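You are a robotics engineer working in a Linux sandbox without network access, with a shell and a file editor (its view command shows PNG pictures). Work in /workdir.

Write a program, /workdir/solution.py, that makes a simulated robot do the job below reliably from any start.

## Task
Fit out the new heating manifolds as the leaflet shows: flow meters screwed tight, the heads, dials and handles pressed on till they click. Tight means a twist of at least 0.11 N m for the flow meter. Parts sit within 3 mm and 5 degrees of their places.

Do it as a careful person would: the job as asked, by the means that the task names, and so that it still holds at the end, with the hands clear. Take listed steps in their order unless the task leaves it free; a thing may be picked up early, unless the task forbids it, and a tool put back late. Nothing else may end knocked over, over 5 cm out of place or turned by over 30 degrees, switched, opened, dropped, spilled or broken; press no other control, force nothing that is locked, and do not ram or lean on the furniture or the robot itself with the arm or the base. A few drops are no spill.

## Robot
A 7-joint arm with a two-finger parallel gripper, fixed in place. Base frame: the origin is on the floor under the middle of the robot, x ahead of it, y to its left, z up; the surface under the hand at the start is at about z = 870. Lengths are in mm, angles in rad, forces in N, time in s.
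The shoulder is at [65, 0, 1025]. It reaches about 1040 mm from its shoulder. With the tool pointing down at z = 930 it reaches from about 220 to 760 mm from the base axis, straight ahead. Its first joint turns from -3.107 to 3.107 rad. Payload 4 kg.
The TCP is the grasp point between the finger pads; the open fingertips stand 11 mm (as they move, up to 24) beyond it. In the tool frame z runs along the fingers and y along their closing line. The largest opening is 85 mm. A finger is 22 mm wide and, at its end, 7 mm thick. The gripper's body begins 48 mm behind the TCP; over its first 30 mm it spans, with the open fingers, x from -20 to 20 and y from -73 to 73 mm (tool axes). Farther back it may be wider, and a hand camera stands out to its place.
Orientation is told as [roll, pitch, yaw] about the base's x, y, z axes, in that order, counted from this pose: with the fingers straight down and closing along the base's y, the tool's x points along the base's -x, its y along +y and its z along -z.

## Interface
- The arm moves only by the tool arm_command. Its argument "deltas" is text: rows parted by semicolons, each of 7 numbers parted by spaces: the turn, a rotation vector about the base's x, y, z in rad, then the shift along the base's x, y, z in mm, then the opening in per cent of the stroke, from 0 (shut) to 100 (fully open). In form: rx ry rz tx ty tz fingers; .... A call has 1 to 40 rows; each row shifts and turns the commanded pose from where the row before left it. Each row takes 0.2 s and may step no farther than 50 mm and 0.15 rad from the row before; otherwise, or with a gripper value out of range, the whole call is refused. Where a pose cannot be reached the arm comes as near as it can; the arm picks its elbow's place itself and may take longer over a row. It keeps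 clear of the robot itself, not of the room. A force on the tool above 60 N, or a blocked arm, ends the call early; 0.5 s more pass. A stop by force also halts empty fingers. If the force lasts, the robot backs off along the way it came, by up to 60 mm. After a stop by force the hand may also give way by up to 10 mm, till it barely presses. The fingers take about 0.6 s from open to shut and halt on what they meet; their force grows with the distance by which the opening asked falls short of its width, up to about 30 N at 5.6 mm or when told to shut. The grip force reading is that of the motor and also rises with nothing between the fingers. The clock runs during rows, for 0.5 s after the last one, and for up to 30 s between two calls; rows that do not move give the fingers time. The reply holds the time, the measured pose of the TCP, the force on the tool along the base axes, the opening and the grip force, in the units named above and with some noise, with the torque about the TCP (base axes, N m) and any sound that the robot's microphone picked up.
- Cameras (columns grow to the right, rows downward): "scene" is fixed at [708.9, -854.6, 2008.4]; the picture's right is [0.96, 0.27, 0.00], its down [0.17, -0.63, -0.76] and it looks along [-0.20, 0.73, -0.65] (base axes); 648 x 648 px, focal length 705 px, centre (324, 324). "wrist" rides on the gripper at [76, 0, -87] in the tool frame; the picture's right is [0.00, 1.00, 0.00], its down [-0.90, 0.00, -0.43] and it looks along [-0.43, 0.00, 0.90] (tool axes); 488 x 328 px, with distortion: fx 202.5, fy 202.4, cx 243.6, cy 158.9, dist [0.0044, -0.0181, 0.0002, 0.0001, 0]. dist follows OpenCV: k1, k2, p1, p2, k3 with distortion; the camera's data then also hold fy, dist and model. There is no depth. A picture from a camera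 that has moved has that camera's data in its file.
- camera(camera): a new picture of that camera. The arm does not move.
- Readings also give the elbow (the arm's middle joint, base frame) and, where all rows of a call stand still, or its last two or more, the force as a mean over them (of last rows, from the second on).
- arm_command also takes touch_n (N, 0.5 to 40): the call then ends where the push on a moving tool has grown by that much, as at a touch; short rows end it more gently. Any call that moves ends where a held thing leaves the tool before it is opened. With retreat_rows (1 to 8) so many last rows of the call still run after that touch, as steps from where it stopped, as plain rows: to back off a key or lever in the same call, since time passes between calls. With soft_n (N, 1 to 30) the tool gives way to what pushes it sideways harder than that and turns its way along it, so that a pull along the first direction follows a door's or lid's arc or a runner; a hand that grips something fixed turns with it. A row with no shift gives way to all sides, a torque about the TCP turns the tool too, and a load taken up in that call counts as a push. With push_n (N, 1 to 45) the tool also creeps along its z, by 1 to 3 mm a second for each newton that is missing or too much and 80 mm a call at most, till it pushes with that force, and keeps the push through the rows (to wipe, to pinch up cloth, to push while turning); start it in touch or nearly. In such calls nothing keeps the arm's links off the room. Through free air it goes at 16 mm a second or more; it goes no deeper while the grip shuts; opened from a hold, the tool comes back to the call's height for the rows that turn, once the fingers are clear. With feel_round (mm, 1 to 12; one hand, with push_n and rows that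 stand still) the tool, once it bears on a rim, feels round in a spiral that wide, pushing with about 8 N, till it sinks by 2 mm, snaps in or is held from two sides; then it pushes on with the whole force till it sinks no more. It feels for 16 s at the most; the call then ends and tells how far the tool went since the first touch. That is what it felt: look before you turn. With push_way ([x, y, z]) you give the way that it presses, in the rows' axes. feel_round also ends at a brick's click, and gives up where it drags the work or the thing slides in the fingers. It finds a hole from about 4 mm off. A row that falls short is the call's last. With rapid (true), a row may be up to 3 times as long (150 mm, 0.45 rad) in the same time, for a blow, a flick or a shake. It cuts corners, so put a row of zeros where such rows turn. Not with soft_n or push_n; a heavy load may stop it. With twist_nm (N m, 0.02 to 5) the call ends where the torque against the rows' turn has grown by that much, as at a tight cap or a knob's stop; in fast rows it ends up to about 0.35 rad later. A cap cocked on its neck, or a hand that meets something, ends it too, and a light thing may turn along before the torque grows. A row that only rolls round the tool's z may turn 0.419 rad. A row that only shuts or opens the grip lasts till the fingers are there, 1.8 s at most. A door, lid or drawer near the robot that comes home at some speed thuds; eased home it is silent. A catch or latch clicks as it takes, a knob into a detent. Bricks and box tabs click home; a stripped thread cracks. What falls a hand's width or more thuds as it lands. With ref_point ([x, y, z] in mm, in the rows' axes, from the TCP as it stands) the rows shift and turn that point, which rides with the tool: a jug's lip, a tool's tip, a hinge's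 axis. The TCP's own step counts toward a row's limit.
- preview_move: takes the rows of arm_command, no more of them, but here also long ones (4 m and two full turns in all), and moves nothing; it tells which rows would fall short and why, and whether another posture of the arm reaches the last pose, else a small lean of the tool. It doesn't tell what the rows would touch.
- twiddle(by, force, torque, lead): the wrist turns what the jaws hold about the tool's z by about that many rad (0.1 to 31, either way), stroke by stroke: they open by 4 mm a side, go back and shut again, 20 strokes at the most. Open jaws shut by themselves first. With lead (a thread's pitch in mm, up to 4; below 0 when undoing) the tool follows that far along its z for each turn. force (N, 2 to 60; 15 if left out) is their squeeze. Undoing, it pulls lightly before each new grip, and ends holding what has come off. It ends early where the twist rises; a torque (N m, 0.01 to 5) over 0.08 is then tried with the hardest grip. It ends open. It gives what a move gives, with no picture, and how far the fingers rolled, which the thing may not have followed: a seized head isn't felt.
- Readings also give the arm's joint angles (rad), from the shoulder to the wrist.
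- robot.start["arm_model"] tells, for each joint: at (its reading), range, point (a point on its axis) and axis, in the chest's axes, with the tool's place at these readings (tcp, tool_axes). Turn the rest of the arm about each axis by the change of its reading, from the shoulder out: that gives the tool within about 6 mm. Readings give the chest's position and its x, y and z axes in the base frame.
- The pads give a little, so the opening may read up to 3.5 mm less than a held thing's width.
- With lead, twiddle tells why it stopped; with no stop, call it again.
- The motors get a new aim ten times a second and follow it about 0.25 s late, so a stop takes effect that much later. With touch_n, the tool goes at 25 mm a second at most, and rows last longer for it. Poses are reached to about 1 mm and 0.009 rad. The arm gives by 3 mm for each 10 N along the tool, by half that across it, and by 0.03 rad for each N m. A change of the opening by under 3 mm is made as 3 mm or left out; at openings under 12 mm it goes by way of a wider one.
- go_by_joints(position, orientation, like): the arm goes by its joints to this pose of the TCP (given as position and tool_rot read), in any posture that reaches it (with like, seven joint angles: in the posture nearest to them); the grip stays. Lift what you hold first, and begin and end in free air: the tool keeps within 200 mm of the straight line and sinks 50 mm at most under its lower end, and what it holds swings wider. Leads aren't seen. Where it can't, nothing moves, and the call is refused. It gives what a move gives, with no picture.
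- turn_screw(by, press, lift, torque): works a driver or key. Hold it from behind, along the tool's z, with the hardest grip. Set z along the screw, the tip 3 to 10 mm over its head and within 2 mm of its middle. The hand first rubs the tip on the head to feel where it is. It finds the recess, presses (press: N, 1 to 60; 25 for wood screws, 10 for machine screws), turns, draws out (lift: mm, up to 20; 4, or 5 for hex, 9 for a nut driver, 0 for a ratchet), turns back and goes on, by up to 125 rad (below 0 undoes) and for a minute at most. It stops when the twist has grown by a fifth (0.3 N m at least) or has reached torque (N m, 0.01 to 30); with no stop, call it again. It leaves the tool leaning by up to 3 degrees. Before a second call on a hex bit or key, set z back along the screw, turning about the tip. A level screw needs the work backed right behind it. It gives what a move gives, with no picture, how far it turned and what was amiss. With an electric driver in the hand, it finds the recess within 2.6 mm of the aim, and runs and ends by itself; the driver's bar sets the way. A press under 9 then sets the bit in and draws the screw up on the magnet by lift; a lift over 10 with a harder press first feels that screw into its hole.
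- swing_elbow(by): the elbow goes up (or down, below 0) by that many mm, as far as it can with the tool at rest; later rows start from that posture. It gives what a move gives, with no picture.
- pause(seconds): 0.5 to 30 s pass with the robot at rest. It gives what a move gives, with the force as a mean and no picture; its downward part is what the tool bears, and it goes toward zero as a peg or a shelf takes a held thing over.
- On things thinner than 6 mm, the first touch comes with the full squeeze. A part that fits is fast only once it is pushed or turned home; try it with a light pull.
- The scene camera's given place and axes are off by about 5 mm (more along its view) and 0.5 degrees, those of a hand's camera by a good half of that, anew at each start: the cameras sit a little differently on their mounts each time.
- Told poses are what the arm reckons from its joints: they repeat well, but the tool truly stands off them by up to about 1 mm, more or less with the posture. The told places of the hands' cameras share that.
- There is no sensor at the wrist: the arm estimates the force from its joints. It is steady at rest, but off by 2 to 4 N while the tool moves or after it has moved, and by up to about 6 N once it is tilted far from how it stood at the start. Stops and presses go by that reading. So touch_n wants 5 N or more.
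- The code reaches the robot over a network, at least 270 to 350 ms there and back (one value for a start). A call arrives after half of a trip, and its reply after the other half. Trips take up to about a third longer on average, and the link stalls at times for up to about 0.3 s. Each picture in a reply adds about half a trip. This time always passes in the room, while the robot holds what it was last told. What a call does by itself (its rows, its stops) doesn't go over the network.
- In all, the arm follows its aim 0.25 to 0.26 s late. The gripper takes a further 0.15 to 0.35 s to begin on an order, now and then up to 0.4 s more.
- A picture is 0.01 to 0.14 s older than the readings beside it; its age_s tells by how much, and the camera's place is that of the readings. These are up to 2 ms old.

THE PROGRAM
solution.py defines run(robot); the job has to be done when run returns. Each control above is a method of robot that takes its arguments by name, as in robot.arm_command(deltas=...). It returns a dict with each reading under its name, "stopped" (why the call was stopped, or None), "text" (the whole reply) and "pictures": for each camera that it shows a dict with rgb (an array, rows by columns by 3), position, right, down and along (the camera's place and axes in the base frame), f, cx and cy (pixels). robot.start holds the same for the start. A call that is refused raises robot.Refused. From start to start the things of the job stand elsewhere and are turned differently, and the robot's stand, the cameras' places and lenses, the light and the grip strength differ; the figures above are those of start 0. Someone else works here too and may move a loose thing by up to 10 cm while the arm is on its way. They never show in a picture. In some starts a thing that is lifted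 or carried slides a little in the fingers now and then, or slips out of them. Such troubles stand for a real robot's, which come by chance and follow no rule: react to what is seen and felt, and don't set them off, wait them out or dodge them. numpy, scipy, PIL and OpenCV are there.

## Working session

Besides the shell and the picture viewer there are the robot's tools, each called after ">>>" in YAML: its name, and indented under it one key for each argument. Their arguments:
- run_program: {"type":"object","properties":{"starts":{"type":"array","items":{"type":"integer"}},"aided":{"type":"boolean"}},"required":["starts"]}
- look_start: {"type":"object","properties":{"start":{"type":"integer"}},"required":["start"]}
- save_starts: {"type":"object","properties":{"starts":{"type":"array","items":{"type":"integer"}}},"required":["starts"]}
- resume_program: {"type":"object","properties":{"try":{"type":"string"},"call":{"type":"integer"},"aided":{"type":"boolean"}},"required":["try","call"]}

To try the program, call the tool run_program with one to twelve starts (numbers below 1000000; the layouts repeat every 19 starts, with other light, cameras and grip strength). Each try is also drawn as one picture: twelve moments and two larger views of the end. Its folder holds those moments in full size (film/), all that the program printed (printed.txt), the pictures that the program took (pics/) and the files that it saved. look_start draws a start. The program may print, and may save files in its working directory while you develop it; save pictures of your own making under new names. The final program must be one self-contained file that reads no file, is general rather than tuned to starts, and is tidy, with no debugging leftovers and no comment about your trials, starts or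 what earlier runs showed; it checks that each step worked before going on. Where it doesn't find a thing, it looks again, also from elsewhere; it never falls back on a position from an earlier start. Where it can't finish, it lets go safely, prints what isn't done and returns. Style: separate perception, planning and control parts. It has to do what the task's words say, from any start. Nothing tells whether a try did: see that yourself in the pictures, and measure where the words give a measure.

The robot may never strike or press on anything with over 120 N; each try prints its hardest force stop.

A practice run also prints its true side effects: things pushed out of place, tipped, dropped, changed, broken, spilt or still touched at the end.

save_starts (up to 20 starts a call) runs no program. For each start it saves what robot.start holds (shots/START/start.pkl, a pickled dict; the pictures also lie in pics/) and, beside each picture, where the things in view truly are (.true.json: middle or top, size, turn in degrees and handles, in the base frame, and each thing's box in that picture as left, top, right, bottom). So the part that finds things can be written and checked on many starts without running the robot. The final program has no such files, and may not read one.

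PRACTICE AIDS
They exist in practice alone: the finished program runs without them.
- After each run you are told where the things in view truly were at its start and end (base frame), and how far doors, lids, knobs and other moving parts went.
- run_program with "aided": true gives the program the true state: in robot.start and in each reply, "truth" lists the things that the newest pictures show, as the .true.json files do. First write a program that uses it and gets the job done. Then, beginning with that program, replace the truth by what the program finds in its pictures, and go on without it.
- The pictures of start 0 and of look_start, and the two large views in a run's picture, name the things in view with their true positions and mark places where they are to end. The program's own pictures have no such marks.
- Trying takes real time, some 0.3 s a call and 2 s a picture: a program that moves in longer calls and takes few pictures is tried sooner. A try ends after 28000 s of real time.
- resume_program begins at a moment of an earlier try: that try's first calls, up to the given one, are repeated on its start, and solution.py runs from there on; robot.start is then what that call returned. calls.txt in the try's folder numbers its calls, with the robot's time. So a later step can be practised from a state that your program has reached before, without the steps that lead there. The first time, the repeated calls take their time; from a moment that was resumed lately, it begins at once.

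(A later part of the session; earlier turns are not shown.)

```bash
cd /workdir/dev; sed -n 55,155p src/b_models.py; cat src/h_grasp.py
```

```text
@dataclass(frozen=True, eq=False)
class Waist:
    """A stretch of a part that the pads can take between them."""
    width: float
    low: float
    high: float
    across: tuple = (1, 0, 0)
    flat: float = 0.0       # the breadth of its faces; none where it is round
    cost: float = 0.0


@dataclass(frozen=True, eq=False)
class Kind:
    name: str
    solids: list
    signs: tuple            # the colours by which it is spotted
    middle: float           # the height of the middle of what shows most
    tilts: tuple            # the angles, in degrees, at which it can rest, the usual one first
    waists: tuple           # the first one is taken for fitting
    tips: float             # the height of the fingertips in that grip
    slant: float = 0.0      # how far that grip may slant
    shoulder: float = 0.0   # the length of the shank, if it has one
    proud: float = 0.0      # how far over its seat it rests before it is made fast
    rim: float = 14.0       # how far over its seat it is held up if it misses the way in

    @cached_property
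    def pivot(self):
        return Z * self.middle

    @cached_property
    def lying(self):
        """The tilt at which it lies on its side."""
        return next(tilt for tilt in self.tilts if 60 < tilt < 120)

    @cached_property
    def shank(self):
        """The diameter of the shank; infinite if it has none."""
        return 2 * self.solids[0].half[0] if self.shoulder else np.inf

    @cached_property
    def round(self):
        return self.solids[0].round

    @cached_property
    def hull(self):
        return np.vstack([solid.outline()[::2 if solid.round else 1] for solid in self.solids])

    @cached_property
    def skin(self):
        return np.vstack([solid.skin(5.0) for solid in self.solids])

    @cached_property
    def patches(self):
        """Middles, normals times areas, and colour numbers of patches of the painted surface."""
        tiles = []
        for solid in self.solids:
            points, normals = solid.patches(6.0)
            bare = clearance(self.solids, points + 0.05 * unit(normals)) > 0
            if solid.colour in PAINTS:
                tiles.append((points[bare], normals[bare], [PAINTS.index(solid.colour)] * bare.sum()))
        points, normals, paints = map(np.concatenate, zip(*tiles))
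        return points, normals, paints.astype(int)


PAINTS = ('red', 'blue', 'white', 'brass')

INSERT = Kind('valve insert',
              [post(15.5, 0, 14.5, 'brass').rounded(1.2, 0), post(22, 14.5, 30.7, 'brass').rounded(1, 1.6),
               post(4, 30.7, 36, 'steel')],
              signs=('brass',), middle=20, tilts=(0, 79), waists=(Waist(22, 15, 30),),
              tips=17.5, slant=0.55, shoulder=14.5)
HEAD = Kind('valve head',
            [post(40.2, 0, 6.2, 'white').rounded(1.8, 0), post(40.2, 6.2, 10.7, 'blue'),
             post(40.2, 10.7, 50.2, 'white').rounded(0, 5.5), post(15.7, 50.2, 53, 'blue'),
             post(30, -0.1, 1, 'dark')],
            signs=('white',), middle=25, tilts=(90, 0, 170), waists=(Waist(40, 1, 47),), tips=20,
            proud=4.5, rim=20)
METER = Kind('flow meter',
             [post(15, 0, 13, 'brass').rounded(2, 0), post(27, 13, 31.6, 'red').rounded(0.5, 2.7),
              post(17.3, 31.6, 66, 'white').rounded(0, 3.1)],
             signs=('red',), middle=24, tilts=(98.5, 0, 180),
             waists=(Waist(27, 13, 31), Waist(17, 33, 63, cost=0.8)),
             tips=22, shoulder=13, proud=4.4, rim=10.5)
DIALS = {colour: Kind(f'{colour} dial',
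                      [post(7.3, 0, 16.2, 'brass'), post(40, 16.2, 32, colour).rounded(0.5, 2.6),
                       post(34.8, 32, 32.3, 'white')],
                      signs=(colour, 'white'), middle=24, tilts=(0, 46, 90, 180),
                      waists=(Waist(40, 16, 32), Waist(7.5, 0, 15, cost=2.0)),
                      tips=19, shoulder=16, proud=4.8, rim=13)
         for colour in ('blue', 'red')}
HANDLES = {colour: Kind(f'{colour} handle',
                        [box((-11, 11), (-8, 8), (0, 16), colour).rounded(1.8, 1.8),
                         box((-27, 27), (-3.2, 3.2), (11.8, 28), colour).rounded(3.2, 3.2)],
                        signs=(colour,), middle=16, tilts=(90, 0, 180),
                        waists=(Waist(16, 0, 16, (0, 1, 0), flat=20), Waist(54, 12, 28, flat=6),
                                Waist(22, 0, 11, flat=14)),
                        tips=4, proud=5, rim=10)
           for colour in ('blue', 'red')}
STOCK = {INSERT: 4, HEAD: 4, METER: 4, **dict.fromkeys([*DIALS.values(), *HANDLES.values()], 1)}


# =============================================================================
# Planning: grips, and where to take a part with each
# =============================================================================

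@dataclass(frozen=True, eq=False)
class Grip:
    """The tool's pose in a part's frame."""
    tool: np.ndarray
    width: float
    cost: float = 0.0
    fitting: bool = False

    @property
    def slant(self):
        """The angle between the fingers and the way in which the part goes on."""
        return angle_between(self.tool[:3, 2], -Z)

    def cargo(self, kind):
        """Points on the hand and on what it holds, in the tool frame."""
        return np.vstack([hand_points(int(self.width), True)[0], apply(inverse(self.tool), kind.hull)])


def pads_at(spot, approach, across, width, depth, aside=0.0):
    """The tool's pose with a spot between the pads, `depth` behind the fingertips."""
    axes = frame(approach, np.cross(across, approach))
    return pose(spot, axes) @ pose((-aside, 0, depth - fingertip(width)))


def waist_grips(kind, waist, across):
    first = waist is kind.waists[0]
    line = np.outer(np.arange(waist.low + 0.5, waist.high), Z)
    face = (line + np.outer((-0.4, 0, 0.4), np.cross(across, Z) * waist.flat)[:, None]).reshape(-1, 3)
    if first:
        yield Grip(pads_at(Z * kind.tips, -Z, across, waist.width, 0), waist.width, 0, True)
    middles = line.mean(0) + np.outer((0,) if len(line) < 25 else (-9, 0, 9), Z)
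    depths = (2.5, 4, 5.5, 8) if waist.flat else (3, 6.5, 10.5, 16)
    for middle, slant, depth, aside in itertools.product(
            middles, np.radians(np.arange(0, 181, 15)), depths, (-7, -4, 0, 4, 7)):
        approach = rotation_by(np.abs(across) * slant) @ -Z
        tool = pads_at(middle, approach, across, waist.width, depth, aside)
        x, _, z = apply(inverse(tool), face).T
        z = fingertip(waist.width) - z
        inset = np.minimum.reduce([PAD_WIDTH / 2 - np.abs(x), z, PAD_LENGTH - z])
        held = np.sum(ramp(inset, 0, 2) if waist.flat else ramp(inset, 1, 5)) / 3
        if held > 4:
            lever = norm(face[inset > 0].mean(0) - kind.pivot)
            fitting = first and slant <= kind.slant and kind is not METER
            yield Grip(tool, waist.width, waist.cost + 12 / held + lever / 40, fitting)


def end_grips(kind, across):
    """Grips from end to end. A long part may be taken askew, which gets the fingers into a narrow place."""
    length = kind.hull[:, 2].max()
    swings = (0,) if kind.round else np.radians(np.arange(-60, 61, 15))
    skews, asides = (np.arange(-3, 4) * 0.09, np.arange(-6, 7) * 1.5) if length > 60 else ((0,), (-6, 0, 6))
    for swing, skew, depth, aside in itertools.product(swings, skews, (0.5, 3, 5.5, 10), asides):
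        offset = abs(aside) + abs(skew) * length / 2
        if offset < 10.5:
            width = length + round(7 * abs(skew))
            tool = pads_at(Z * length / 2, rotation_by(Z * swing) @ -Y, rotation_by(Y * skew) @ across,
                           width, depth, aside)
            yield Grip(tool, width, 1.0 + 10 / (depth + 3) + offset / 8 + 4 * abs(skew))


@lru_cache(maxsize=None)
def grips_for(kind):
    """Ways to hold a part, apart from turning it about its own axis."""
    def fits(grip):
        points, berths = hand_points(int(grip.width + 2))
        return np.all(clearance(kind.solids, apply(grip.tool, points), 8.0) > berths)

    grips = []
    for side in (1, -1):
        grips += end_grips(kind, side * Z)
        for waist in kind.waists:
            grips += waist_grips(kind, waist, side * np.array(waist.across, float))
    return [grip for grip in grips if fits(grip)]


@dataclass(eq=False)
class Landing:
    """Where a held part is to go. `manner` is 'fit', 'hole' or 'flat'."""
    pose: np.ndarray
    manner: str
    cost: float
    path: np.ndarray = None
    posture: np.ndarray = None


@dataclass(eq=False)
class Pick:
    """How a part is taken. The path runs from free air, by way of a pose close by, to the grip."""
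    grip: Grip
    opening: int
    path: np.ndarray
    way_out: np.ndarray
    posture: np.ndarray
    landing: Landing
    cost: float


@dataclass(eq=False)
class Drag:
    """How a part is drawn along under the shut fingertips. The path ends on top of it."""
    path: np.ndarray
    posture: np.ndarray
    shift: np.ndarray


def gap_cost(gap):
    """The risk of passing this close to something."""
    return np.where(gap > 0.3, 6 * np.exp(-gap / 2.2), np.inf)


class Planner:
    """Chooses how to take a part, and where to put it so that it comes nearer to being fitted."""

    TRANSFER = 3.0      # the cost of one more pick
    STANDOFF = 45.0
    RELEASE = 9         # how much wider than a part the fingers open to let it go

    def __init__(self, kinematics, site, router):
        self.kinematics, self.site, self.router = kinematics, site, router

    @staticmethod
    def gaps(solids, tools, opening, coarse=False):
        points, berths = hand_points(int(min(opening, STROKE)), coarse)
        return (clearance(solids, apply(tools, points), 16.0) - berths).min(-1)

    def hazards(self, part):
        """What the hand must keep clear of. Floors are left a little low: fingertips may skim them."""
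        return [solid.moved(pose(-3.5 * Z)) if solid.half[0] > 80 and solid.half[2] < 40 else solid
                for solid in self.site.obstacles([part])]

    def tip_heights(self, tools, widths):
        """How far the lowest corner of the fingertips stands over the floor under it."""
        corners = np.array([(x, y, 0) for x in (-11, 11) for y in (-1, 1)], float)
        widths = np.broadcast_to(widths, len(tools))[:, None, None]
        corners = corners * (X + Y * (widths / 2 + 5)) + Z * fingertip(widths)
        corners = corners @ np.swapaxes(tools[:, :3, :3], 1, 2) + tools[:, None, :3, 3]
        return (corners[..., 2] - self.site.floor(corners)).min(-1)

    def free_spots(self, part):
        """A few bare places on the bench, far from everything and easy to reach, with their costs."""
        spots = self.site.bare
        room = clearance(self.site.obstacles([part])[1:], spots + Z * 15, 110.0)
        radius = norm((spots - self.kinematics.shoulder)[:, :2])
        cost = (110 - room) / 40 + np.abs(radius - 520) / 150 + norm(spots - part.middle) / 900
        chosen = []
        for i in np.argsort(cost):
            if room[i] > 48 and all(norm(spots[i] - spots[j]) > 70 for j in chosen):
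                chosen.append(i)
        return spots[chosen[:6]], cost[chosen[:6]]

    def rests(self, part, seat, attitude=None):
        """Poses in which the part could be left, as (poses, manners, costs).

        A part that is held awkwardly may at a pinch be put down in its present attitude.
        """
        kind, spins = part.kind, turn(Z, circle(24))
        options = [] if seat is None else [((seat.pose @ spins)[::1 if kind.round else 12], 'fit', 0.0)]
        others = self.site.part_solids([part])
        for stand, play in self.site.holes(kind):
            crowding = 60 - clearance(others, apply(stand, kind.pivot))
            if crowding < 29:
                options.append((stand @ spins, 'hole', self.TRANSFER + crowding / 15 + 0.5 * (play < 2)))
        for spot, cost in zip(*self.free_spots(part)):
            shaky = 0 if not kind.shoulder else 45 / kind.shank
            options.append((self.site.rest(kind, spot, circle(24), 0), 'flat',
                            self.TRANSFER + 0.4 * cost + shaky))
            lying = self.site.rest(kind, spot, circle(12), np.radians(kind.lying))
            options.append((np.concatenate([lying, lying @ turn(Z, np.pi)]), 'flat',
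                            2 * self.TRANSFER + 1.5 + 0.4 * cost))
            if attitude is not None:
                level = pose(rotation=attitude[:3, :3]) @ pose(-kind.pivot)
                lift = Z * -apply(level, kind.hull)[:, 2].min()
                options.append((pose(spot + lift) @ spins @ level, 'flat', 4 * self.TRANSFER + cost))
        poses = np.concatenate([poses for poses, _, _ in options])
        manners = np.concatenate([[manner] * len(poses) for poses, manner, _ in options])
        costs = np.concatenate([[cost] * len(poses) for poses, _, cost in options])
        return poses, manners, costs + np.where(manners == 'fit', 0, self.next_strain(kind, poses))

    def next_strain(self, kind, poses):
        """How awkward it will be to take the part on from each of these rests."""
        slants = np.where(poses[:, 2, 2] > 0.9, 0, np.pi / 4)
        tools = [poses @ turn(Z, spin) @ turn(X, slants) @ pads_at(kind.pivot, -Z, side, 30, 8)
                 for spin in (0, np.pi) for side in (X, -X)]
        tools = np.array(tools)
        ease = self.kinematics.ease(tools)
        ease[tools[..., 2, 2] > -0.4] = np.inf
        ease += gap_cost(self.gaps(self.site.furniture()[1:], tools, 50, True))
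        return np.minimum(ease.min(0), 20)

    def landing(self, part, grip, rests, limit=np.inf):
        """The best place to take a part to in this grip, or None."""
        poses, manners, costs = rests
        tools = poses @ grip.tool
        lean = angle_between(tools[:, :3, 2], -Z)
        costs = costs + 2.5 * np.maximum(lean - 0.7, 0) + 0.3 * lean + 0.4 * (tools[:, 2, 0] < -0.3)
        usable = (costs < limit) & (lean < 1.45) & (np.abs(tools[:, 2, 1]) < 0.2)
        usable &= ((manners != 'fit') | grip.fitting) & (self.tip_heights(tools, grip.width) > 1.2)
        if not usable.any():
            return None
        poses, manners, tools, costs = poses[usable], manners[usable], tools[usable], costs[usable]
        costs = costs + self.kinematics.ease(tools)
        solids, best = self.hazards(part), None
        order = np.argsort(costs)[:np.sum(costs < limit)]
        for batch in np.array_split(order, len(order) // 16 + 1):
            batch = batch[costs[batch] < limit]
            batch = batch[self.gaps(solids, tools[batch], grip.width + self.RELEASE, True) > 0]
            gaps = self.gaps(solids, tools[batch], grip.width + self.RELEASE)
            for cost, i in sorted(zip(costs[batch] + gap_cost(gaps), batch)):
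                if cost < limit:
                    near = shifted(tools[i], Z * (self.STANDOFF - 10))
                    path = np.array([self.router.aloft(near, grip.cargo(part.kind)), near, tools[i]])
                    joints = self.run_in(path, solids, grip.width + self.RELEASE)
                    if joints is not None:
                        best, limit = Landing(poses[i], manners[i], cost, path, joints), cost
        return best

    def run_in(self, path, solids, opening):
        """The posture in which to begin a path, or None if the path can't be run."""
        steps = np.concatenate([np.linspace(path[0], path[1], 4), np.linspace(path[1], path[2], 3)[1:]])
        joints = self.kinematics.follow(steps)
        if joints is None or self.gaps(solids, steps[:-1], opening, True).min() < 0.3:
            return None
        if clearance(solids, self.kinematics.limbs(joints), 80.0).min() < 62:
            return None
        if clearance([self.kinematics.column], apply(steps, hand_points(85, True)[0])).min() < 15:
            return None
        return joints[0]

    def way_in(self, part, tool, opening, solids):
        """The direction from which the open hand comes best, and the gap on that way."""
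        ways = np.array([-tool[:3, 2], Z])
        tools = shifted(tool, ways[:, None] * np.array([7, 15, 25, 36, self.STANDOFF])[:, None])
        gaps = self.gaps(solids, tools, opening).min(1)
        gaps[self.gaps(part.solids, tools, opening).min(1) < 1] = 0
        choice = np.argmax(np.minimum(gaps, 6) + (0.5, 0))
        return ways[choice], gaps[choice]

    def way_out(self, part, tool, width, solids):
        """The direction in which the held part comes free best, and how deep it rubs on that way."""
        if self.site.standing(part):
            return Z, 0.0
        ways = np.vstack([Z, unit(Z + heading(circle(8)) * 0.5), unit(Z + heading(circle(8)) * 1.3)])
        moves = ways[:, None] * np.array([4, 9, 15, 23, 33, self.STANDOFF])[:, None]
        rubs = np.maximum(self.rubs(part, moves, solids).max(1),
                          1 - self.gaps(solids, shifted(tool, moves), width, True).min(1))
        choice = np.argmin(rubs + 2.5 * (1 - ways[:, 2]))
        return ways[choice], rubs[choice]

    @staticmethod
    def rubs(part, moves, solids):
        """How deep a part would rub on these solids after each of these moves."""
        skin = apply(part.pose, part.kind.skin)
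        touching = np.minimum(clearance(solids, skin, 5.0), 1.5)
        return np.maximum(touching - clearance(solids, skin + moves[..., None, :], 5.0), 0).max(-1)

    def pick(self, part, seat):
        """The best way to take a part on toward its seat (or, with none, out of the way), or None."""
        kind, grips = part.kind, grips_for(part.kind)
        rests = self.rests(part, seat)
        solids = self.hazards(part)
        spins = part.pose @ turn(Z, circle(36 if kind.round else 2))
        tools = (spins[:, None] @ np.array([grip.tool for grip in grips])).reshape(-1, 4, 4)
        numbers = np.tile(np.arange(len(grips)), len(spins))
        lean = angle_between(tools[:, :3, 2], -Z)
        usable = (lean < 1.2) & (np.abs(tools[:, 2, 1]) < 0.5)
        widths = np.array([grip.width for grip in grips])[numbers]
        usable[usable] = self.tip_heights(tools[usable], widths[usable]) > 1.2
        tools, numbers, lean = tools[usable], numbers[usable], lean[usable]
        costs = np.array([grip.cost for grip in grips])[numbers] + self.kinematics.ease(tools)
        costs += 2.5 * np.maximum(lean - 0.7, 0) + 0.3 * lean + 2 * np.abs(tools[:, 2, 1])
        costs += 0.4 * (tools[:, 2, 0] < -0.3)
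        for tool in part.shunned:
            costs += 2 * (norm(turn_between(tool, tools)) < 0.3) * (norm((tools - tool)[:, :3, 3]) < 15)
        bounds = costs + np.array([self.least_onward(grip) for grip in grips])[numbers]

        best, limit, landings = None, 30.0, {}
        order = np.argsort(bounds)[:np.sum(bounds < limit)]
        for batch in np.array_split(order, len(order) // 60 + 1):
            options = self.clear_grips(batch[bounds[batch] < limit], tools, numbers, grips, solids)
            for risk, i, opening in sorted(options, key=lambda option: option[0] + bounds[option[1]]):
                if bounds[i] + risk >= limit - 0.1:
                    break
                grip = grips[numbers[i]]
                if grip not in landings:
                    landings[grip] = self.landing(part, grip, rests, limit - grip.cost)
                if landings[grip] is None or costs[i] + risk + landings[grip].cost >= limit - 0.1:
                    continue
                way_in, gap = self.way_in(part, tools[i], opening, solids)
                way_out, rub = self.way_out(part, tools[i], grip.width, solids)
                cost = costs[i] + risk + landings[grip].cost + 0.5 * gap_cost(gap) + 0.6 * rub
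                if cost < limit:
                    near = shifted(tools[i], way_in * self.STANDOFF)
                    path = np.array([self.router.aloft(near, hand_points(opening, True)[0]), near, tools[i]])
                    joints = self.run_in(path, solids, opening)
                    if joints is not None:
                        best = Pick(grip, opening, path, way_out, joints, landings[grip], cost)
                        limit = cost
        return best

    def least_onward(self, grip):
        """A lower bound on the cost of what follows a pick in this grip."""
        if grip.fitting:
            return 0.3 * grip.slant
        standing = self.TRANSFER + 2.5 * max(grip.slant - 0.7, 0) + 0.3 * grip.slant
        return standing if grip.slant < 1.45 else 2 * self.TRANSFER + 1.5

    def clear_grips(self, batch, tools, numbers, grips, solids):
        """Those of a batch of tool poses that touch nothing, as (risk, index, opening)."""
        options = []
        widths = np.array([grips[number].width for number in numbers[batch]])
        for width in set(widths):
            group = batch[widths == width]
            group = group[self.gaps(solids, tools[group], width, True) > 0]
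            shut = self.gaps(solids, tools[group], width)
            group, shut = group[shut > 0.3], shut[shut > 0.3]
            for play, risk in ((16, 0.0), (9, 0.5), (5, 1.8)):
                opening = int(min(width + play, STROKE))
                risks = risk + gap_cost(np.minimum(shut, self.gaps(solids, tools[group], opening)))
                options += [(r, i, opening) for r, i in zip(risks, group) if np.isfinite(r)]
                better = risks > risk + 0.6
                group, shut = group[better], shut[better]
        return options

    def drag(self, part, limit):
        """The best way to draw a part to where a pick costs less than the limit, or None."""
        site, solids, start = self.site, self.hazards(part), part.pose
        moves = heading(yaw_of(site.manifold) + circle(24))[:, None] * np.arange(10, 81, 10)[:, None]
        ends = part.middle + moves
        rubs = np.maximum.accumulate(self.rubs(part, moves, solids), 1)
        now, then = (apply(inverse(site.bench), points)[..., 0] for points in (part.middle, ends))
        safe = (rubs < 3) & (then > min(now - 3, 100)) & (site.floor(ends) == site.floor(part.middle))
        costs = rubs + norm(moves) / 25 - clearance(solids[1:], ends + Z * 15, 70.0) / 8
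        best, tried = None, []
        for shift in moves[safe][np.argsort(costs[safe])]:
            if len(tried) < 7 and all(norm(shift - other) > 19 for other in tried):
                tried.append(shift)
                part.pose = shifted(start, shift)
                pick = self.pick(part, None)
                part.pose = start
                cost = (pick.cost if pick else 40) + norm(shift) / 25
                drag = cost < limit and self.fingertips_on(part, shift, solids)
                if drag:
                    best, limit = drag, cost
        return best

    def fingertips_on(self, part, shift, solids):
        """How the shut fingertips can be set on top of a part and moved by this shift, or None."""
        skin = apply(part.pose, part.kind.skin)
        top = skin[skin[:, 2] > skin[:, 2].max() - 1.5].mean(0)
        ways = np.vstack([-Z] + [unit(heading(circle(8)) * slope - Z) for slope in (0.3, 0.7)])
        tools = pose(top, frame(ways, X))[:, None] @ turn(Z, circle(16)) @ pose(-Z * fingertip(0))
        tools = tools.reshape(-1, 4, 4)
        costs = self.kinematics.ease(tools) + 4 * angle_between(tools[:, :3, 2], -Z)
        sweeps = shifted(tools[:, None], np.linspace(0 * shift, shift, 4))
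        costs += gap_cost(self.gaps(solids, sweeps, 0, True).min(1))
        for i in np.argsort(costs)[:min(np.isfinite(costs).sum(), 5)]:
            near = shifted(tools[i], Z * 25)
            path = np.array([self.router.aloft(near, hand_points(0, True)[0]), near, tools[i]])
            joints = self.run_in(path, solids, 0)
            if joints is not None and self.gaps(solids, sweeps[i], 0).min() > 1:
                return Drag(path, joints, shift)
        return None

    def adjusted(self, part, pick, change):
        """The last two poses of a pick's path once the part is known better, or (None, None)."""
        tool = change @ pick.path[2]
        tool = shifted(tool, Z * max(1.2 - self.tip_heights(tool[None], pick.grip.width)[0], 0))
        if self.gaps(self.hazards(part), tool, pick.opening) < -0.7:
            return None, None
        return shifted(tool, (pick.path[1] - pick.path[2])[:3, 3]), tool

    def still_lands(self, part, grip, before, landing):
        """Whether a landing planned for one grip will do for another."""
        tool = landing.pose @ grip.tool
        return grip is before or (
            norm(turn_between(before.tool, grip.tool)) < 0.2
            and self.gaps(self.hazards(part), tool, grip.width + self.RELEASE) > 0
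            and self.tip_heights(tool[None], grip.width)[0] > 0.5
            and np.isfinite(self.kinematics.ease(tool)))

    def way_off(self, part, tool, opening):
        """The shift that draws the open fingers clear of a part."""
        way = self.way_in(part, tool, int(opening), self.hazards(part))[0]
        return way * self.STANDOFF
```

```bash
cd /workdir/dev; cat src/j_arm.py; cat rec.py
```

```text
# =============================================================================
# Control: the arm
# =============================================================================

class Trouble(Exception):
    """A step did not work out; the job may go on in another way."""


class Refusal(Trouble):
    """The robot did not take an order."""


class Slip(Trouble):
    """The held part has left the fingers."""


class Miss(Trouble):
    """The held part did not go on its seat."""


FINGERS_DOWN = np.diag([-1.0, 1.0, -1.0])


class Arm:
    """The robot's controls, with its latest readings."""

    def __init__(self, robot):
        self.robot = robot
        self.reading = robot.start
        self.asked = STROKE
        self.correction = np.eye(4)
        self.holding = False
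        self.sounds = ''

    @property
    def tool(self):
        axes = Rotation.from_euler('xyz', self.reading['tool_rot']).as_matrix() @ FINGERS_DOWN
        return pose(self.reading['position'], axes)

    @property
    def joints(self):
        return np.array(self.reading['joint angles'], float)

    @property
    def opening(self):
        return float(np.clip(self.reading['grip_width'], 0, STROKE))

    @property
    def force(self):
        return np.array(self.reading['ft_force'], float)

    @property
    def clicked(self):
        """Whether a catch has been heard to take, and not to let go again."""
        return max(self.sounds.rfind('snap'), self.sounds.rfind('click')) > self.sounds.rfind('pop')

    @property
    def stopped(self):
        return self.reading['stopped'] or ''

    def send(self, control, **arguments):
        try:
            self.reading = getattr(self.robot, control)(**arguments)
        except self.robot.Refused as refusal:
            raise Refusal(f'{control} was refused: {refusal}') from refusal
        self.sounds += str(self.reading.get('heard') or '')
        if self.holding and ('left the tool' in self.stopped or self.opening < 3):
            self.holding = False
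            raise Slip('the part slipped out of the fingers')

    def rows(self, steps, **options):
        """Runs rows of (turn, shift) with the opening last asked."""
        text = ';'.join(' '.join(f'{value:.5f}' for value in (*step, self.asked / STROKE * 100))
                        for step in steps)
        self.send('arm_command', deltas=text, **options)

    def glide(self, *goals, step=30.0, **options):
        """Takes the tool in straight lines through these poses, by at most `step` for each row."""
        changes = [np.r_[turn_between(a, b), (b - a)[:3, 3]] for a, b in zip((self.tool, *goals), goals)]
        counts = np.array([max(norm(change[:3]) / 0.1, norm(change[3:]) / step, 1) for change in changes])
        counts = np.ceil(counts * min(1, (40 - len(goals)) / counts.sum())).astype(int)
        self.rows([change / count for change, count in zip(changes, counts) for _ in range(count)],
                  **options)

    def shift(self, offset, **options):
        self.glide(shifted(self.tool, offset), **options)

    def hold(self, count, **options):
        self.rows([np.zeros(6)] * count, **options)

    def set_opening(self, opening):
        self.asked = float(np.clip(opening, 0, STROKE))
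        self.hold(2)

    def swing(self, tool, joints):
        """Takes the arm by its joints to a posture, in which the tool has this pose."""
        angles = Rotation.from_matrix(tool[:3, :3] @ FINGERS_DOWN).as_euler('xyz')
        self.send('go_by_joints', position=tool[:3, 3].tolist(), orientation=angles.tolist(),
                  like=joints.tolist())

    def look(self):
        picture = self.robot.camera(camera='wrist')['pictures']['wrist']
        return View(picture, self.tool, self.opening, self.correction)

    def look_from_afar(self):
        return View(self.robot.camera(camera='scene')['pictures']['scene'])


class Pilot:
    """Takes the arm through free air."""

    def __init__(self, arm, router):
        self.arm, self.router, self.kinematics = arm, router, router.kinematics
        self.cargo = None

    @property
    def points(self):
        """What rides with the tool."""
        return hand_points(round(self.arm.asked), True)[0] if self.cargo is None else self.cargo

    def rise(self):
        goal = self.router.aloft(self.arm.tool, self.points)
        if goal[2, 3] > self.arm.tool[2, 3]:
            self.arm.glide(goal)

    def travel(self, posture):
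        """Takes the arm to a posture. Where the robot refuses a way, it tries another in shorter strides."""
        for stride in (1.1, 0.6, 0.35):
            self.rise()
            route = self.router.route(self.arm.joints, posture, self.points)
            with suppress(Refusal):
                for goal in route:
                    self.swing(goal, stride)
                if route:
                    return
        raise Trouble('no way through the air')

    def swing(self, goal, stride):
        start = self.arm.joints
        count = int(np.abs(goal - start).max() / stride) + 1
        for joints in np.linspace(start, goal, count + 1)[1:]:
            self.arm.swing(self.kinematics.forward(joints)[0], joints)
            if self.arm.stopped:
                raise Trouble(f'the arm was stopped: {self.arm.stopped}')

    def approach(self, posture, path, opening=None):
        """Goes to the head of a path, and along it to the pose close by its end."""
        if opening is not None:
            self.arm.set_opening(opening)
        self.travel(posture)
        self.arm.glide(path[0], path[1])
        if self.arm.stopped or norm((self.arm.tool - path[1])[:3, 3]) > 6:
            raise Trouble('the hand did not get there')

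    def view(self, target, distance, side=Z, upward=None, blockers=()):
        """Takes a picture of a point, or returns None if there is no place to take it from."""
        self.rise()
        postures = self.router.outlooks(target, distance, self.arm.joints, self.points, side, upward, blockers)
        for posture in itertools.islice(postures, 0, 20, 4):
            try:
                self.travel(posture)
                return self.arm.look()
            except Trouble:
                continue
        return None
import pickle, time, traceback, os
class Rec:
    """Logs every call to log.pkl (a stream of pickles)."""
    def __init__(s, robot):
        s.r = robot; s.start = robot.start; s.Refused = robot.Refused; s.f = open('log.pkl', 'wb'); s.n = 0; s.t = 0; s.truth = []
        s.put(('start', {}, robot.start))
    def put(s, item): pickle.dump(item, s.f); s.f.flush()
    def __getattr__(s, name):
        def f(**kw):
            s.n += 1
            try: r = getattr(s.r, name)(**kw)
            except s.Refused as e:
                s.put((name, kw, 'refused ' + str(e))); raise
            s.t = r.get('time', s.t)
            if name == 'camera': s.truth = r.get('truth') or []
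            s.put((name, kw, {k: v for k, v in r.items() if k not in ('pictures', 'truth') or name == 'camera'})); return r
        return f
def site_state(site):
    return dict(M=site.manifold, bench=site.bench, block=site.block, clutter=[(c.pose, c.half) for c in site.clutter], bare=site.bare,
                parts=[(p.kind.name, p.pose, p.merit, p.fitted) for p in site.parts], seats=[site.parts.index(s.part) if s.part in site.parts else None for s in site.seats])
def instrument(job, robot):
    out = open('trace.txt', 'w')
    def say(*a): print(robot.n, '%.0fs' % robot.t, *a, file=out, flush=True)
    def inM(p): return apply(inverse(job.site.manifold), p).round().astype(int).tolist()
    def nm(k): return k.name.replace('valve ', '').replace('flow ', '')
    def where(p): return '%s%s t%.0f m%.2f' % (nm(p.kind), str(inM(p.middle)).replace(' ', ''), np.degrees(p.tilt), p.merit)
    def terr(kind, T, R=np.eye(3)):
        z = kind.hull[:, 2]; c = apply(T, Z * (z.min() + z.max()) / 2); w = kind.name.split()[-1]
        ts = [t for t in robot.truth if 'centre' in t and (w in t['name'] or (w == 'dial' and 'thermo' in t['name']))]
        if not ts: return ''
        t = min(ts, key=lambda t: norm(c - t['centre']))
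        return 'TRUE%s t%s' % (str(((t['centre'] - c) @ R).round(1).tolist()).replace(' ', ''), t.get('tilt'))
    def wrap_(obj, name, before=None, after=None, loud=False):
        f = getattr(obj, name)
        def g(*a, **k):
            if before: before(*a, **k)
            t = time.process_time()
            try: r = f(*a, **k)
            except Trouble as e:
                if loud: say('  TROUBLE in', name, type(e).__name__, e, 'at', inM(job.arm.tool[:3, 3]) if job.site.manifold is not None else '', [f.name for f in traceback.extract_tb(e.__traceback__) if f.name != "g"][1:3])
                raise
            if after: after(r, time.process_time() - t, *a, **k)
            return r
        setattr(obj, name, g)
    def snap(tag, **k): robot.put(('site', dict(tag=tag, **k), dict(site_state(job.site), correction=job.arm.correction)))
    def picked(k, t, part, seat, *a):
        if any(f.name == 'drag' for f in traceback.extract_stack()): return
        snap('pick', part=job.site.parts.index(part), seat=seat and job.site.seats.index(seat))
        say('plan', where(part), terr(part.kind, part.pose), 'NONE' if k is None else 'c%.1f w%.0f/%d sl%.0f lean%.0f -> %s%.0f %s' % (k.cost, k.grip.width, k.opening, np.degrees(k.grip.slant), np.degrees(angle_between(k.path[2][:3, 2], -Z)), k.landing.manner, np.degrees(angle_between(k.landing.pose[:3, 2], Z)), inM(k.landing.pose[:3, 3])[:2]), '%.1fs' % t)
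    wrap_(job.planner, 'pick', after=picked)
    wrap_(job.lookout, 'set_up', after=lambda r, t: (snap('setup'), say('setup %.0fs' % t, (inverse(job.site.manifold) @ job.site.bench)[:2, 3].round(1), 'clutter', [inM(c.pose[:3, 3])[:2] for c in job.site.clutter], len(job.site.bare), 'missing', [k.name for k in job.site.missing()], len(job.site.parts), '; '.join(where(p) for p in job.site.parts if p.merit < 0.55))), loud=True)
    wrap_(job.lookout, 'search', before=lambda *a: snap('search'), after=lambda r, t, k: say('SEARCH', k.name, '; '.join(where(p) for p in job.site.loose if p.kind is k)))
    wrap_(job.lookout, 'look_round', before=lambda *a: snap('round'), after=lambda r, t, p, k: say('  ROUND', k.name, 'LOST' if k in job.site.missing() else '', '; '.join(where(p) for p in job.site.loose if p.kind is k)))
    wrap_(job.lookout, 'inspect', before=lambda p: snap('inspect', part=job.site.parts.index(p)))
    wrap_(job.hand, 'reach_for', after=lambda r, t, p, *a: say('  reach', terr(p.kind, p.pose, job.arm.tool[:3, :3]), 'short %.1f' % norm((r[0] - job.arm.tool)[:3, 3])))
    wrap_(job.hand, 'lower', after=lambda r, t, *a: say('  lowered %.1f' % r, job.arm.sounds))
    wrap_(job.hand, 'feel_in', after=lambda r, t, *a: say('  FELT', job.arm.stopped[16:50], job.arm.sounds))
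    for name in ('press_on', 'screw_in'):
        wrap_(job.hand, name, after=lambda r, t, tool, *a, name=name: say('  ' + name, r, '%.1f' % job.hand.short_of(tool), job.arm.sounds, job.arm.reading.get('fingers rolled', '')))
    wrap_(job.hand, 'press_home', before=lambda p: say('  THUMB'), after=lambda *a: say('  thumbed', job.arm.sounds), loud=True)
    wrap_(job.planner, 'drag', after=lambda r, t, p, l: say('  DRAG', r and (r.shift @ job.site.manifold[:3, :3]).round(), '%.1fs' % t))
    wrap_(job.hand, 'put_aside', before=lambda: say('  PUT ASIDE'), loud=True)
    wrap_(job.hand, 'replan', after=lambda r, t, *a: say('  REPLAN', r.manner, inM(r.pose[:3, 3])))
    wrap_(job, 'advance', loud=True)
    fih, sc = fit_in_hand, seated
    def fit_in_hand_(kind, T, view, *a):
        S, m = fih(kind, T, view, *a); R = view.tool[:3, :3]
        robot.put(('inhand', dict(kind=kind.name), dict(T=T, S=S, correction=job.arm.correction)))
        say('  inhand', 'same' if S is T else 'MOVED %s %s' % ((apply(S - T, kind.pivot) @ R).round(1), np.degrees(turn_between(T, S) @ R).round(0)), 'm%.2f' % m, terr(kind, T, R)); return S, m
    def seat_check_(seat, views, site):
        snap('seat', seat=site.seats.index(seat), views=len(views)); r = sc(seat, views, site)
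        say('  seat', site.seats.index(seat), r, terr(seat.kind, seat.pose)); return r
    globals().update(fit_in_hand=fit_in_hand_, seated=seat_check_)
    return say
_run, _Job = run, Job
def run(robot):
    robot = Rec(robot); job = _Job(robot); say = instrument(job, robot)
    globals()['Job'] = lambda robot: job
    try: _run(robot)
    except Exception:
        say('CRASH', traceback.format_exc()); raise
    say('END cpu %.0f' % time.process_time(), job.undone())
```

```bash
cd /workdir/dev; cat src/k_skills.py
```

```text
# =============================================================================
# Control: looking round, taking, setting down and fastening
# =============================================================================

class Lookout:
    """Moves the hand's camera about and keeps the site up to date."""

    # Target in the manifolds' frame, distance, the camera's side, and the picture's upward way.
    MANIFOLD_VIEWS = [((0, -170, 60), 190, Z, -Y), ((0, -110, 60), 200, Z + 0.6 * X, Y),
                      ((0, 20, 50), 190, Z, X), ((0, 210, 20), 210, Z + 0.5 * X, -Y),
                      ((0, 230, 20), 220, Z, Y)]
    SEAT_VIEWS = [((0, y, 90), 190, Z + 0.7 * side * X, -side * X)
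                  for y, side in ((30, -1), (-150, -1), (-150, 1), (30, 1))]

    def __init__(self, pilot, site):
        self.pilot, self.arm, self.site = pilot, pilot.arm, site
        self.sweeps = 0

    def views_of(self, frame_pose, outlooks):
        axes = frame_pose[:3, :3]
        views = [self.pilot.view(apply(frame_pose, target), distance, axes @ side, axes @ upward)
                 for target, distance, side, upward in outlooks]
        return [view for view in views if view]

    def find_manifolds(self):
        """Finds the manifolds from afar and makes sure of them from above. Returns that picture."""
        site, shoulder = self.site, self.pilot.kinematics.shoulder
        for _ in range(2):
            for _, guess in spot_manifold([self.arm.look_from_afar()]):
                if guess[:3, 0] @ (guess[:3, 3] - shoulder) > 0:
                    site.place(guess)
                    views = self.views_of(guess, [((0, -100, 40), 300, Z, X)])
                    if views and self.settle(views, manifold_landmarks(), guess, 60)[0] > 7:
                        return views
        raise Trouble('the manifolds were not found')

    @staticmethod
    def settle(views, landmarks, guess, span):
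        yaws = yaw_of(guess) + np.arange(-8, 9) * 0.025
        return search_layers(views, landmarks, guess[:2, 3], span, yaws, 2)[0]

    def measure_fixtures(self):
        """Finds the manifolds and the block, and how the camera sits. Returns the pictures."""
        site, views = self.site, self.find_manifolds()
        site.place(self.settle(views, manifold_landmarks(), site.manifold, 60)[1])
        for aside in (0, 25, -25):
            views += self.views_of(site.manifold @ pose((aside, aside, 0)), self.MANIFOLD_VIEWS)
            manifold = self.settle(views, manifold_landmarks(), site.manifold, 20)[1]
            block = self.settle(views, block_landmarks(), manifold @ pose((0, 165, 0)), 110)[1]
            places, correction, counts = calibrate(views, [manifold, block], [MANIFOLD_RINGS, BLOCK_RINGS])
            if min(counts) >= 8:
                site.place(places[0])
                site.block, self.arm.correction = places[1], correction
                return views
        raise Trouble('the manifolds and the block could not be measured')

    def set_up(self):
        """Measures the manifolds, the block and the bench, and finds the parts."""
        site, views = self.site, self.measure_fixtures()
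        for view in views:
            view.layers.clear()
        views += self.sweep()
        site.bench = find_bench(views, site.manifold)
        site.clutter = find_clutter(views, site)
        review(views, site)
        site.bare = find_bare(views, site)

    def sweep(self):
        """Pictures along the bench, in turn over its front and its back; anew from other places."""
        self.sweeps += 1
        ends = 550 + 50 * (self.sweeps // 2 % 3)
        return self.views_of(self.site.bench, [
            (((40, 280)[(i + self.sweeps) % 2], y, 0), 280, Z, Y * np.sign(y))
            for i, y in enumerate(np.linspace(ends, -ends, 10))])

    def search(self, kind):
        """Looks for a missing part into the nooks of the manifolds, and then all along the bench."""
        aside = Z + 0.25 * heading(2.4 * self.sweeps)
        nooks = [((0, y, 30), 210, aside, X) for y in (-240, -140, -40, 70)]
        review(self.views_of(self.site.manifold, nooks), self.site)
        if kind in self.site.missing():
            review(self.sweep(), self.site)

    def look_round(self, point, kind):
        """Looks for a part that has gone astray near a point, from one side after another."""
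        spot, views = point * (1, 1, 0) + Z * (self.site.floor(point) + 20), []
        for distance, lean in ((220, 0 * X), (260, 0.4 * Y), (260, -0.4 * Y), (300, -0.3 * X)):
            view = self.pilot.view(spot, distance, Z + self.site.manifold[:3, :3] @ lean)
            if view:
                views.append(view)
                review(views, self.site)
            if kind not in self.site.missing():
                return

    def inspect(self, part):
        """Looks closely at a part, from two sides if it is not as it seemed. Returns the pictures."""
        known, side, views = replace(part), Z, []
        for _ in range(2):
            view = self.pilot.view(known.middle, 165, side, blockers=self.site.scenery([part]))
            if view is None:
                break
            views.append(view)
            review(views, self.site, part)
            if part in self.site.parts and part.near(known) and not part.setbacks:
                break
            side = Z + 0.6 * unit(np.cross(Z, view.eye - known.middle + X))
        return views

    def check_seats(self, seats, views):
        """Gives up the seats on which the pictures show no part."""
        for seat in seats:
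            covered = any(other.base is seat and other.part for other in self.site.seats)
            if seat.part and not covered and not seated(seat, views, self.site):
                self.site.vacate(seat)

    def check_all_seats(self):
        self.check_seats(self.site.seats, self.views_of(self.site.manifold, self.SEAT_VIEWS))


class Hand:
    """Takes parts, sets them down and fastens them."""

    TOUCH = 7.0
    TIGHT = 0.25        # N m
    PITCH = 1.5

    def __init__(self, pilot, planner, site):
        self.pilot, self.arm, self.planner, self.site = pilot, pilot.arm, planner, site
        self.part = self.grip = None

    def hold(self, part, grip):
        """Notes what is in the fingers, and how."""
        self.part, self.grip = part, grip
        self.arm.holding = part is not None
        self.pilot.cargo = part and grip.cargo(part.kind)

    @property
    def attitude(self):
        """The pose of the held part."""
        return self.arm.tool @ inverse(self.grip.tool)

    def reach_for(self, part, pick, views):
        """Brings the open fingers round a part. Returns the pose aimed at, and the one to back off to."""
        arm, planned = self.arm, part.pose
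        self.pilot.approach(pick.posture, pick.path, pick.opening)
        view = arm.look()
        seen = track(part, views + [view], self.site)
        if seen is None:
            review([view], self.site)
            raise Trouble(f'the {part.kind.name} is not where it was')
        part.pose = seen
        near, tool = self.planner.adjusted(part, pick, seen @ inverse(planned))
        if tool is None:
            raise Trouble('the way in is not clear')
        arm.glide(near)
        if self.creep(tool, 5, self.TOUCH + 1) > 4:
            part.shunned.append(tool)
            arm.glide(near, step=10)
            raise Trouble('the fingers met something')
        if arm.stopped:
            arm.shift(unit((near - tool)[:3, 3]) * 1.5)
        return seen @ inverse(planned) @ pick.path[2], near

    def take(self, part, pick, views):
        """Picks a part up."""
        arm = self.arm
        aim, near = self.reach_for(part, pick, views)
        arm.set_opening(0)
        gripped = arm.tool
        if abs(arm.opening - pick.grip.width) < 4:
            offset = apply(inverse(aim), gripped[:3, 3]) * (1, 0, 1)
            self.site.parts.remove(part)
            self.hold(part, replace(pick.grip, tool=pick.grip.tool @ pose(offset)))
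            if self.creep(shifted(gripped, pick.way_out * self.planner.STANDOFF), 5, 18) < 12:
                return
            self.creep(gripped, 5, 18)
            self.site.parts.append(part)
            self.hold(None, None)
        part.shunned.append(aim)
        arm.set_opening(pick.opening)
        arm.glide(near, step=10)
        raise Trouble(f'the {part.kind.name} could not be lifted')

    def drag(self, part, drag):
        """Draws a part along the bench with the shut fingertips."""
        arm = self.arm
        self.pilot.approach(drag.posture, drag.path, 0)
        if self.creep(shifted(drag.path[2], -Z * 5), 2.5, self.TOUCH) > 0.5:
            start = arm.tool
            self.creep(shifted(start, drag.shift), 4, 15)
            part.pose = shifted(part.pose, (arm.tool - start)[:3, 3] * (1, 1, 0))
        arm.shift(Z * 25, step=10)

    def creep(self, tool, step, touch):
        """Goes toward a pose until something pushes back. Returns how much of the way is left."""
        self.arm.glide(tool, step=step, touch_n=touch)
        return norm((tool - self.arm.tool)[:3, 3])

    def check_hold(self):
        """Looks how the part sits in the fingers now."""
        arm, kind = self.arm, self.part.kind
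        if abs(arm.opening - self.grip.width) > 4.5:
            raise Trouble(f'the {kind.name} has twisted in the fingers')
        expected = self.attitude
        seen, _ = fit_in_hand(kind, expected, arm.look(), self.site)
        if seen is not expected:
            self.hold(self.part, replace(self.grip, tool=inverse(seen) @ arm.tool))

    def carry(self, landing, seat):
        """Brings the held part close by where it is to go, which may change on the way."""
        for _ in range(3):
            self.pilot.approach(landing.posture, landing.path)
            before = self.grip
            self.check_hold()
            if self.planner.still_lands(self.part, self.grip, before, landing):
                return landing
            landing = self.replan(seat)
        raise Trouble(f'the {self.part.kind.name} keeps shifting in the fingers')

    def replan(self, seat):
        rests = self.planner.rests(self.part, seat, self.attitude)
        landing = self.planner.landing(self.part, self.grip, rests, 60.0)
        if landing is None:
            raise Trouble(f'no place for the {self.part.kind.name}')
        return landing

    def lower(self, tool):
        """Lowers the tool gently to a pose, or a little beyond. Returns how far short it touched."""
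        self.arm.glide(shifted(tool, Z * max(self.short_of(tool), 25)))
        for _ in range(3):
            before = self.short_of(tool)
            self.creep(shifted(tool, -Z * 4), 2.5, self.TOUCH)
            if self.short_of(tool) < 17 or before - self.short_of(tool) < 2:
                break
        return self.short_of(tool)

    def ease_off(self):
        """Takes the load off the tool after a push."""
        self.arm.shift(Z * 0.35 * max(self.arm.force[2], 0))

    def short_of(self, tool):
        return self.arm.tool[2, 3] - tool[2, 3]

    def feel_in(self, force, reach=4):
        self.arm.hold(5, push_n=force, push_way=[0, 0, -1], feel_round=reach)

    def let_go(self, place):
        """Opens the fingers and draws them off the part, which is left in this pose."""
        arm, part, width = self.arm, self.part, max(self.grip.width, self.arm.opening)
        part.pose = place
        self.site.parts.append(part)
        self.hold(None, None)
        if arm.asked == 0:
            arm.set_opening(width + self.planner.RELEASE)
        arm.shift(self.planner.way_off(part, arm.tool, arm.asked), step=10)

    def set_down(self, landing):
        """Leaves the held part on the bench or in the block."""
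        tool = landing.pose @ self.grip.tool
        if self.lower(tool) > 6 and landing.manner == 'hole':
            self.feel_in(10, 6)
        self.let_go(shifted(landing.pose, Z * self.short_of(tool)) if self.short_of(tool) > 6 else landing.pose)

    def put_aside(self):
        """Gets rid of the held part in a safe way, however it sits in the fingers."""
        try:
            landing = self.replan(None)
            self.pilot.approach(landing.posture, landing.path)
            self.set_down(landing)
        except Slip:
            raise
        except Trouble:
            if self.part:
                drop = self.arm.tool[2, 3] - BENCH_LEVEL
                self.creep(shifted(self.arm.tool, -Z * drop), 5, self.TOUCH)
                self.let_go(self.attitude)

    def fit(self, landing):
        """Puts the held part on its seat, lets it go and leaves it fast."""
        part = self.part
        start = {INSERT: self.enter, METER: self.screw_in}.get(part.kind, self.press_on)
        for reach in (4, 8):
            tool = landing.pose @ self.grip.tool
            self.arm.sounds = ''
            if start(tool, reach):
                self.let_go(landing.pose)
                if start == self.press_on and not self.arm.clicked:
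                    self.press_home(part)
                return
            self.ease_off()
            self.creep(shifted(self.arm.tool, Z * (35 - self.short_of(tool))), 2.5, 20)
            before = self.grip
            self.check_hold()
            if not self.planner.still_lands(part, self.grip, before, landing):
                break
        raise Miss(f'the {part.kind.name} did not go on')

    def enter(self, tool, reach, force=10):
        """Lowers the part on to its seat, feeling for the way in if need be. Tells if it got in."""
        kind = self.part.kind
        halfway, touch = (kind.proud + kind.rim) / 2, self.lower(tool)
        if touch > halfway:
            self.feel_in(force, reach)
        return self.short_of(tool) <= max(halfway, touch - 0.7 * (kind.rim - kind.proud))

    def press(self, force):
        self.arm.hold(8, push_n=force, push_way=[0, 0, -1])
        self.ease_off()

    def press_on(self, tool, reach):
        """Presses the part on as hard as the grip bears. Tells if it has at least got in."""
        entered = self.enter(tool, reach, 20)
        if not self.arm.clicked:
            self.press(26)
        return entered or self.arm.clicked

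    def press_home(self, part):
        """Presses harder, with the shut fingertips, on a part that has not clicked yet."""
        arm = self.arm
        top = apply(part.pose, Z * (part.kind.hull[:, 2].max() + fingertip(0)))
        tool = pose(top, frame(-Z, arm.tool[:3, 0]))
        arm.glide(shifted(tool, Z * 30))
        arm.set_opening(0)
        self.lower(tool)
        self.press(40)
        arm.shift(Z * 30)
        arm.set_opening(50)
        if not arm.clicked:
            raise Miss(f'the {part.kind.name} did not click')

    def screw_in(self, tool, reach):
        """Screws the meter in till it is tight. One that jams at the start is undone again."""
        arm, turned = self.arm, 0.0
        if not self.enter(tool, reach):
            return False
        arm.holding = False
        for angle in (12, 12, 8):
            arm.send('twiddle', by=angle, force=20, torque=self.TIGHT, lead=self.PITCH)
            turned += abs(arm.reading['fingers rolled'])
            if arm.stopped:
                break
        arm.asked = arm.opening
        if 'twist' in arm.stopped and turned > 14:
            return True
        if arm.stopped:
            arm.send('twiddle', by=-turned - 6, force=25, torque=2 * self.TIGHT, lead=-self.PITCH)
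        arm.set_opening(0)
        self.hold(self.part, replace(self.grip, tool=inverse(self.part_on(tool)) @ arm.tool))
        return False

    def part_on(self, tool):
        """The pose of the part as it rests loosely on the seat for which the tool has this pose."""
        seat = shifted(tool @ inverse(self.grip.tool), Z * self.part.kind.proud)
        return pose(seat[:3, 3], self.attitude[:3, :3])


# =============================================================================
# The job
# =============================================================================

class Job:
    """Takes the steps of the leaflet in their order, and deals with what goes wrong."""

    TRIES = 18      # picks for one seat
    AWKWARD = 16    # the cost of a pick from which on a part had better be drawn into the open

    def __init__(self, robot):
        self.arm, self.site = Arm(robot), Site()
        kinematics = Kinematics(robot.start)
        router = Router(kinematics, self.site)
        self.planner = Planner(kinematics, self.site, router)
        self.pilot = Pilot(self.arm, router)
        self.lookout = Lookout(self.pilot, self.site)
        self.hand = Hand(self.pilot, self.planner, self.site)

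    def advance(self, part, seat):
        """Takes a part one step nearer to its seat or, with none, to a handier place."""
        views = self.lookout.inspect(part)
        if part not in self.site.parts:
            raise Trouble(f'the {part.kind.name} is not where it was')
        pick = self.planner.pick(part, seat)
        if pick is None or (pick.cost > self.AWKWARD and part.setbacks < 3):
            if not part.setbacks:
                raise Trouble(f'the {part.kind.name} is hard to get at; others go first')
            drag = self.planner.drag(part, pick.cost - 2 if pick else np.inf)
            if drag:
                part.setbacks += 1
                self.hand.drag(part, drag)
                return
        if pick is None:
            raise Trouble(f'no grip on the {part.kind.name}')
        self.hand.take(part, pick, views)
        landing = self.hand.carry(pick.landing, seat)
        if landing.manner == 'fit':
            self.hand.fit(landing)
            self.site.fill(seat, part)
            self.lookout.check_seats([seat], [self.arm.look()])
        else:
            self.hand.set_down(landing)

    def attempt(self, part, seat):
        try:
            self.advance(part, seat)
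        except Trouble:
            part.setbacks += 1
            self.recover(part)

    def recover(self, part):
        """Frees the hand after a step went wrong, and finds out where the part has got to."""
        if self.arm.holding:
            with suppress(Trouble):
                self.hand.put_aside()
        spot = self.arm.tool[:3, 3] if self.hand.part else part.middle
        self.hand.hold(None, None)
        with suppress(Trouble):
            self.pilot.rise()
            if part.kind in self.site.missing():
                self.arm.set_opening(STROKE)
                self.arm.send('pause', seconds=2)
                self.lookout.look_round(spot, part.kind)

    def hemmed_in(self, part):
        """Whether a part will be hard to get at once the manifolds are partly fitted."""
        distance = PLATE.moved(self.site.manifold).distance(part.middle * (1, 1, 0) + Z * BENCH_LEVEL)
        return part.kind is not INSERT and distance < (45 if part.tilt > 0.3 else 5)

    def make_room(self):
        for _ in range(self.TRIES):
            parts = [part for part in self.site.loose if self.hemmed_in(part) and part.setbacks < 6]
            if parts:
                self.attempt(min(parts, key=lambda part: part.setbacks), None)

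    def fill(self, seat):
        searches = 0
        for _ in range(self.TRIES):
            parts = [part for part in self.site.loose if part.kind is seat.kind]
            if not seat.vacant or (not parts and searches == 3):
                return
            if parts:
                part = min(parts, key=lambda part: part.setbacks / 2 + 2 * (part.tilt > 0.3) - part.merit)
                self.attempt(part, seat)
            else:
                searches += 1
                self.lookout.search(seat.kind)

    def work(self):
        self.lookout.set_up()
        self.make_room()
        for _ in range(2):
            for seat in self.site.seats:
                self.fill(seat)
            self.lookout.check_all_seats()
            if not self.undone():
                return

    def undone(self):
        seats = self.site.seats or seats_on(np.eye(4))
        return [seat.kind.name for seat in seats if seat.part is None]

    def stand_back(self):
        """Leaves the hand empty, open and well clear of the work."""
        if self.arm.holding:
            with suppress(Trouble):
                self.hand.put_aside()
        self.hand.hold(None, None)
        if self.site.bench is not None:
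            with suppress(Trouble):
                self.pilot.rise()
                self.arm.shift(Z * 40, touch_n=15)
                self.arm.set_opening(STROKE)


def run(robot):
    job = Job(robot)
    try:
        job.work()
    except Trouble as trouble:
        print(f'Stopped: {trouble}.')
    finally:
        job.stand_back()
        undone = job.undone()
        print('Not fitted: ' + ', '.join(undone) + '.' if undone else 'All parts are fitted.')
```

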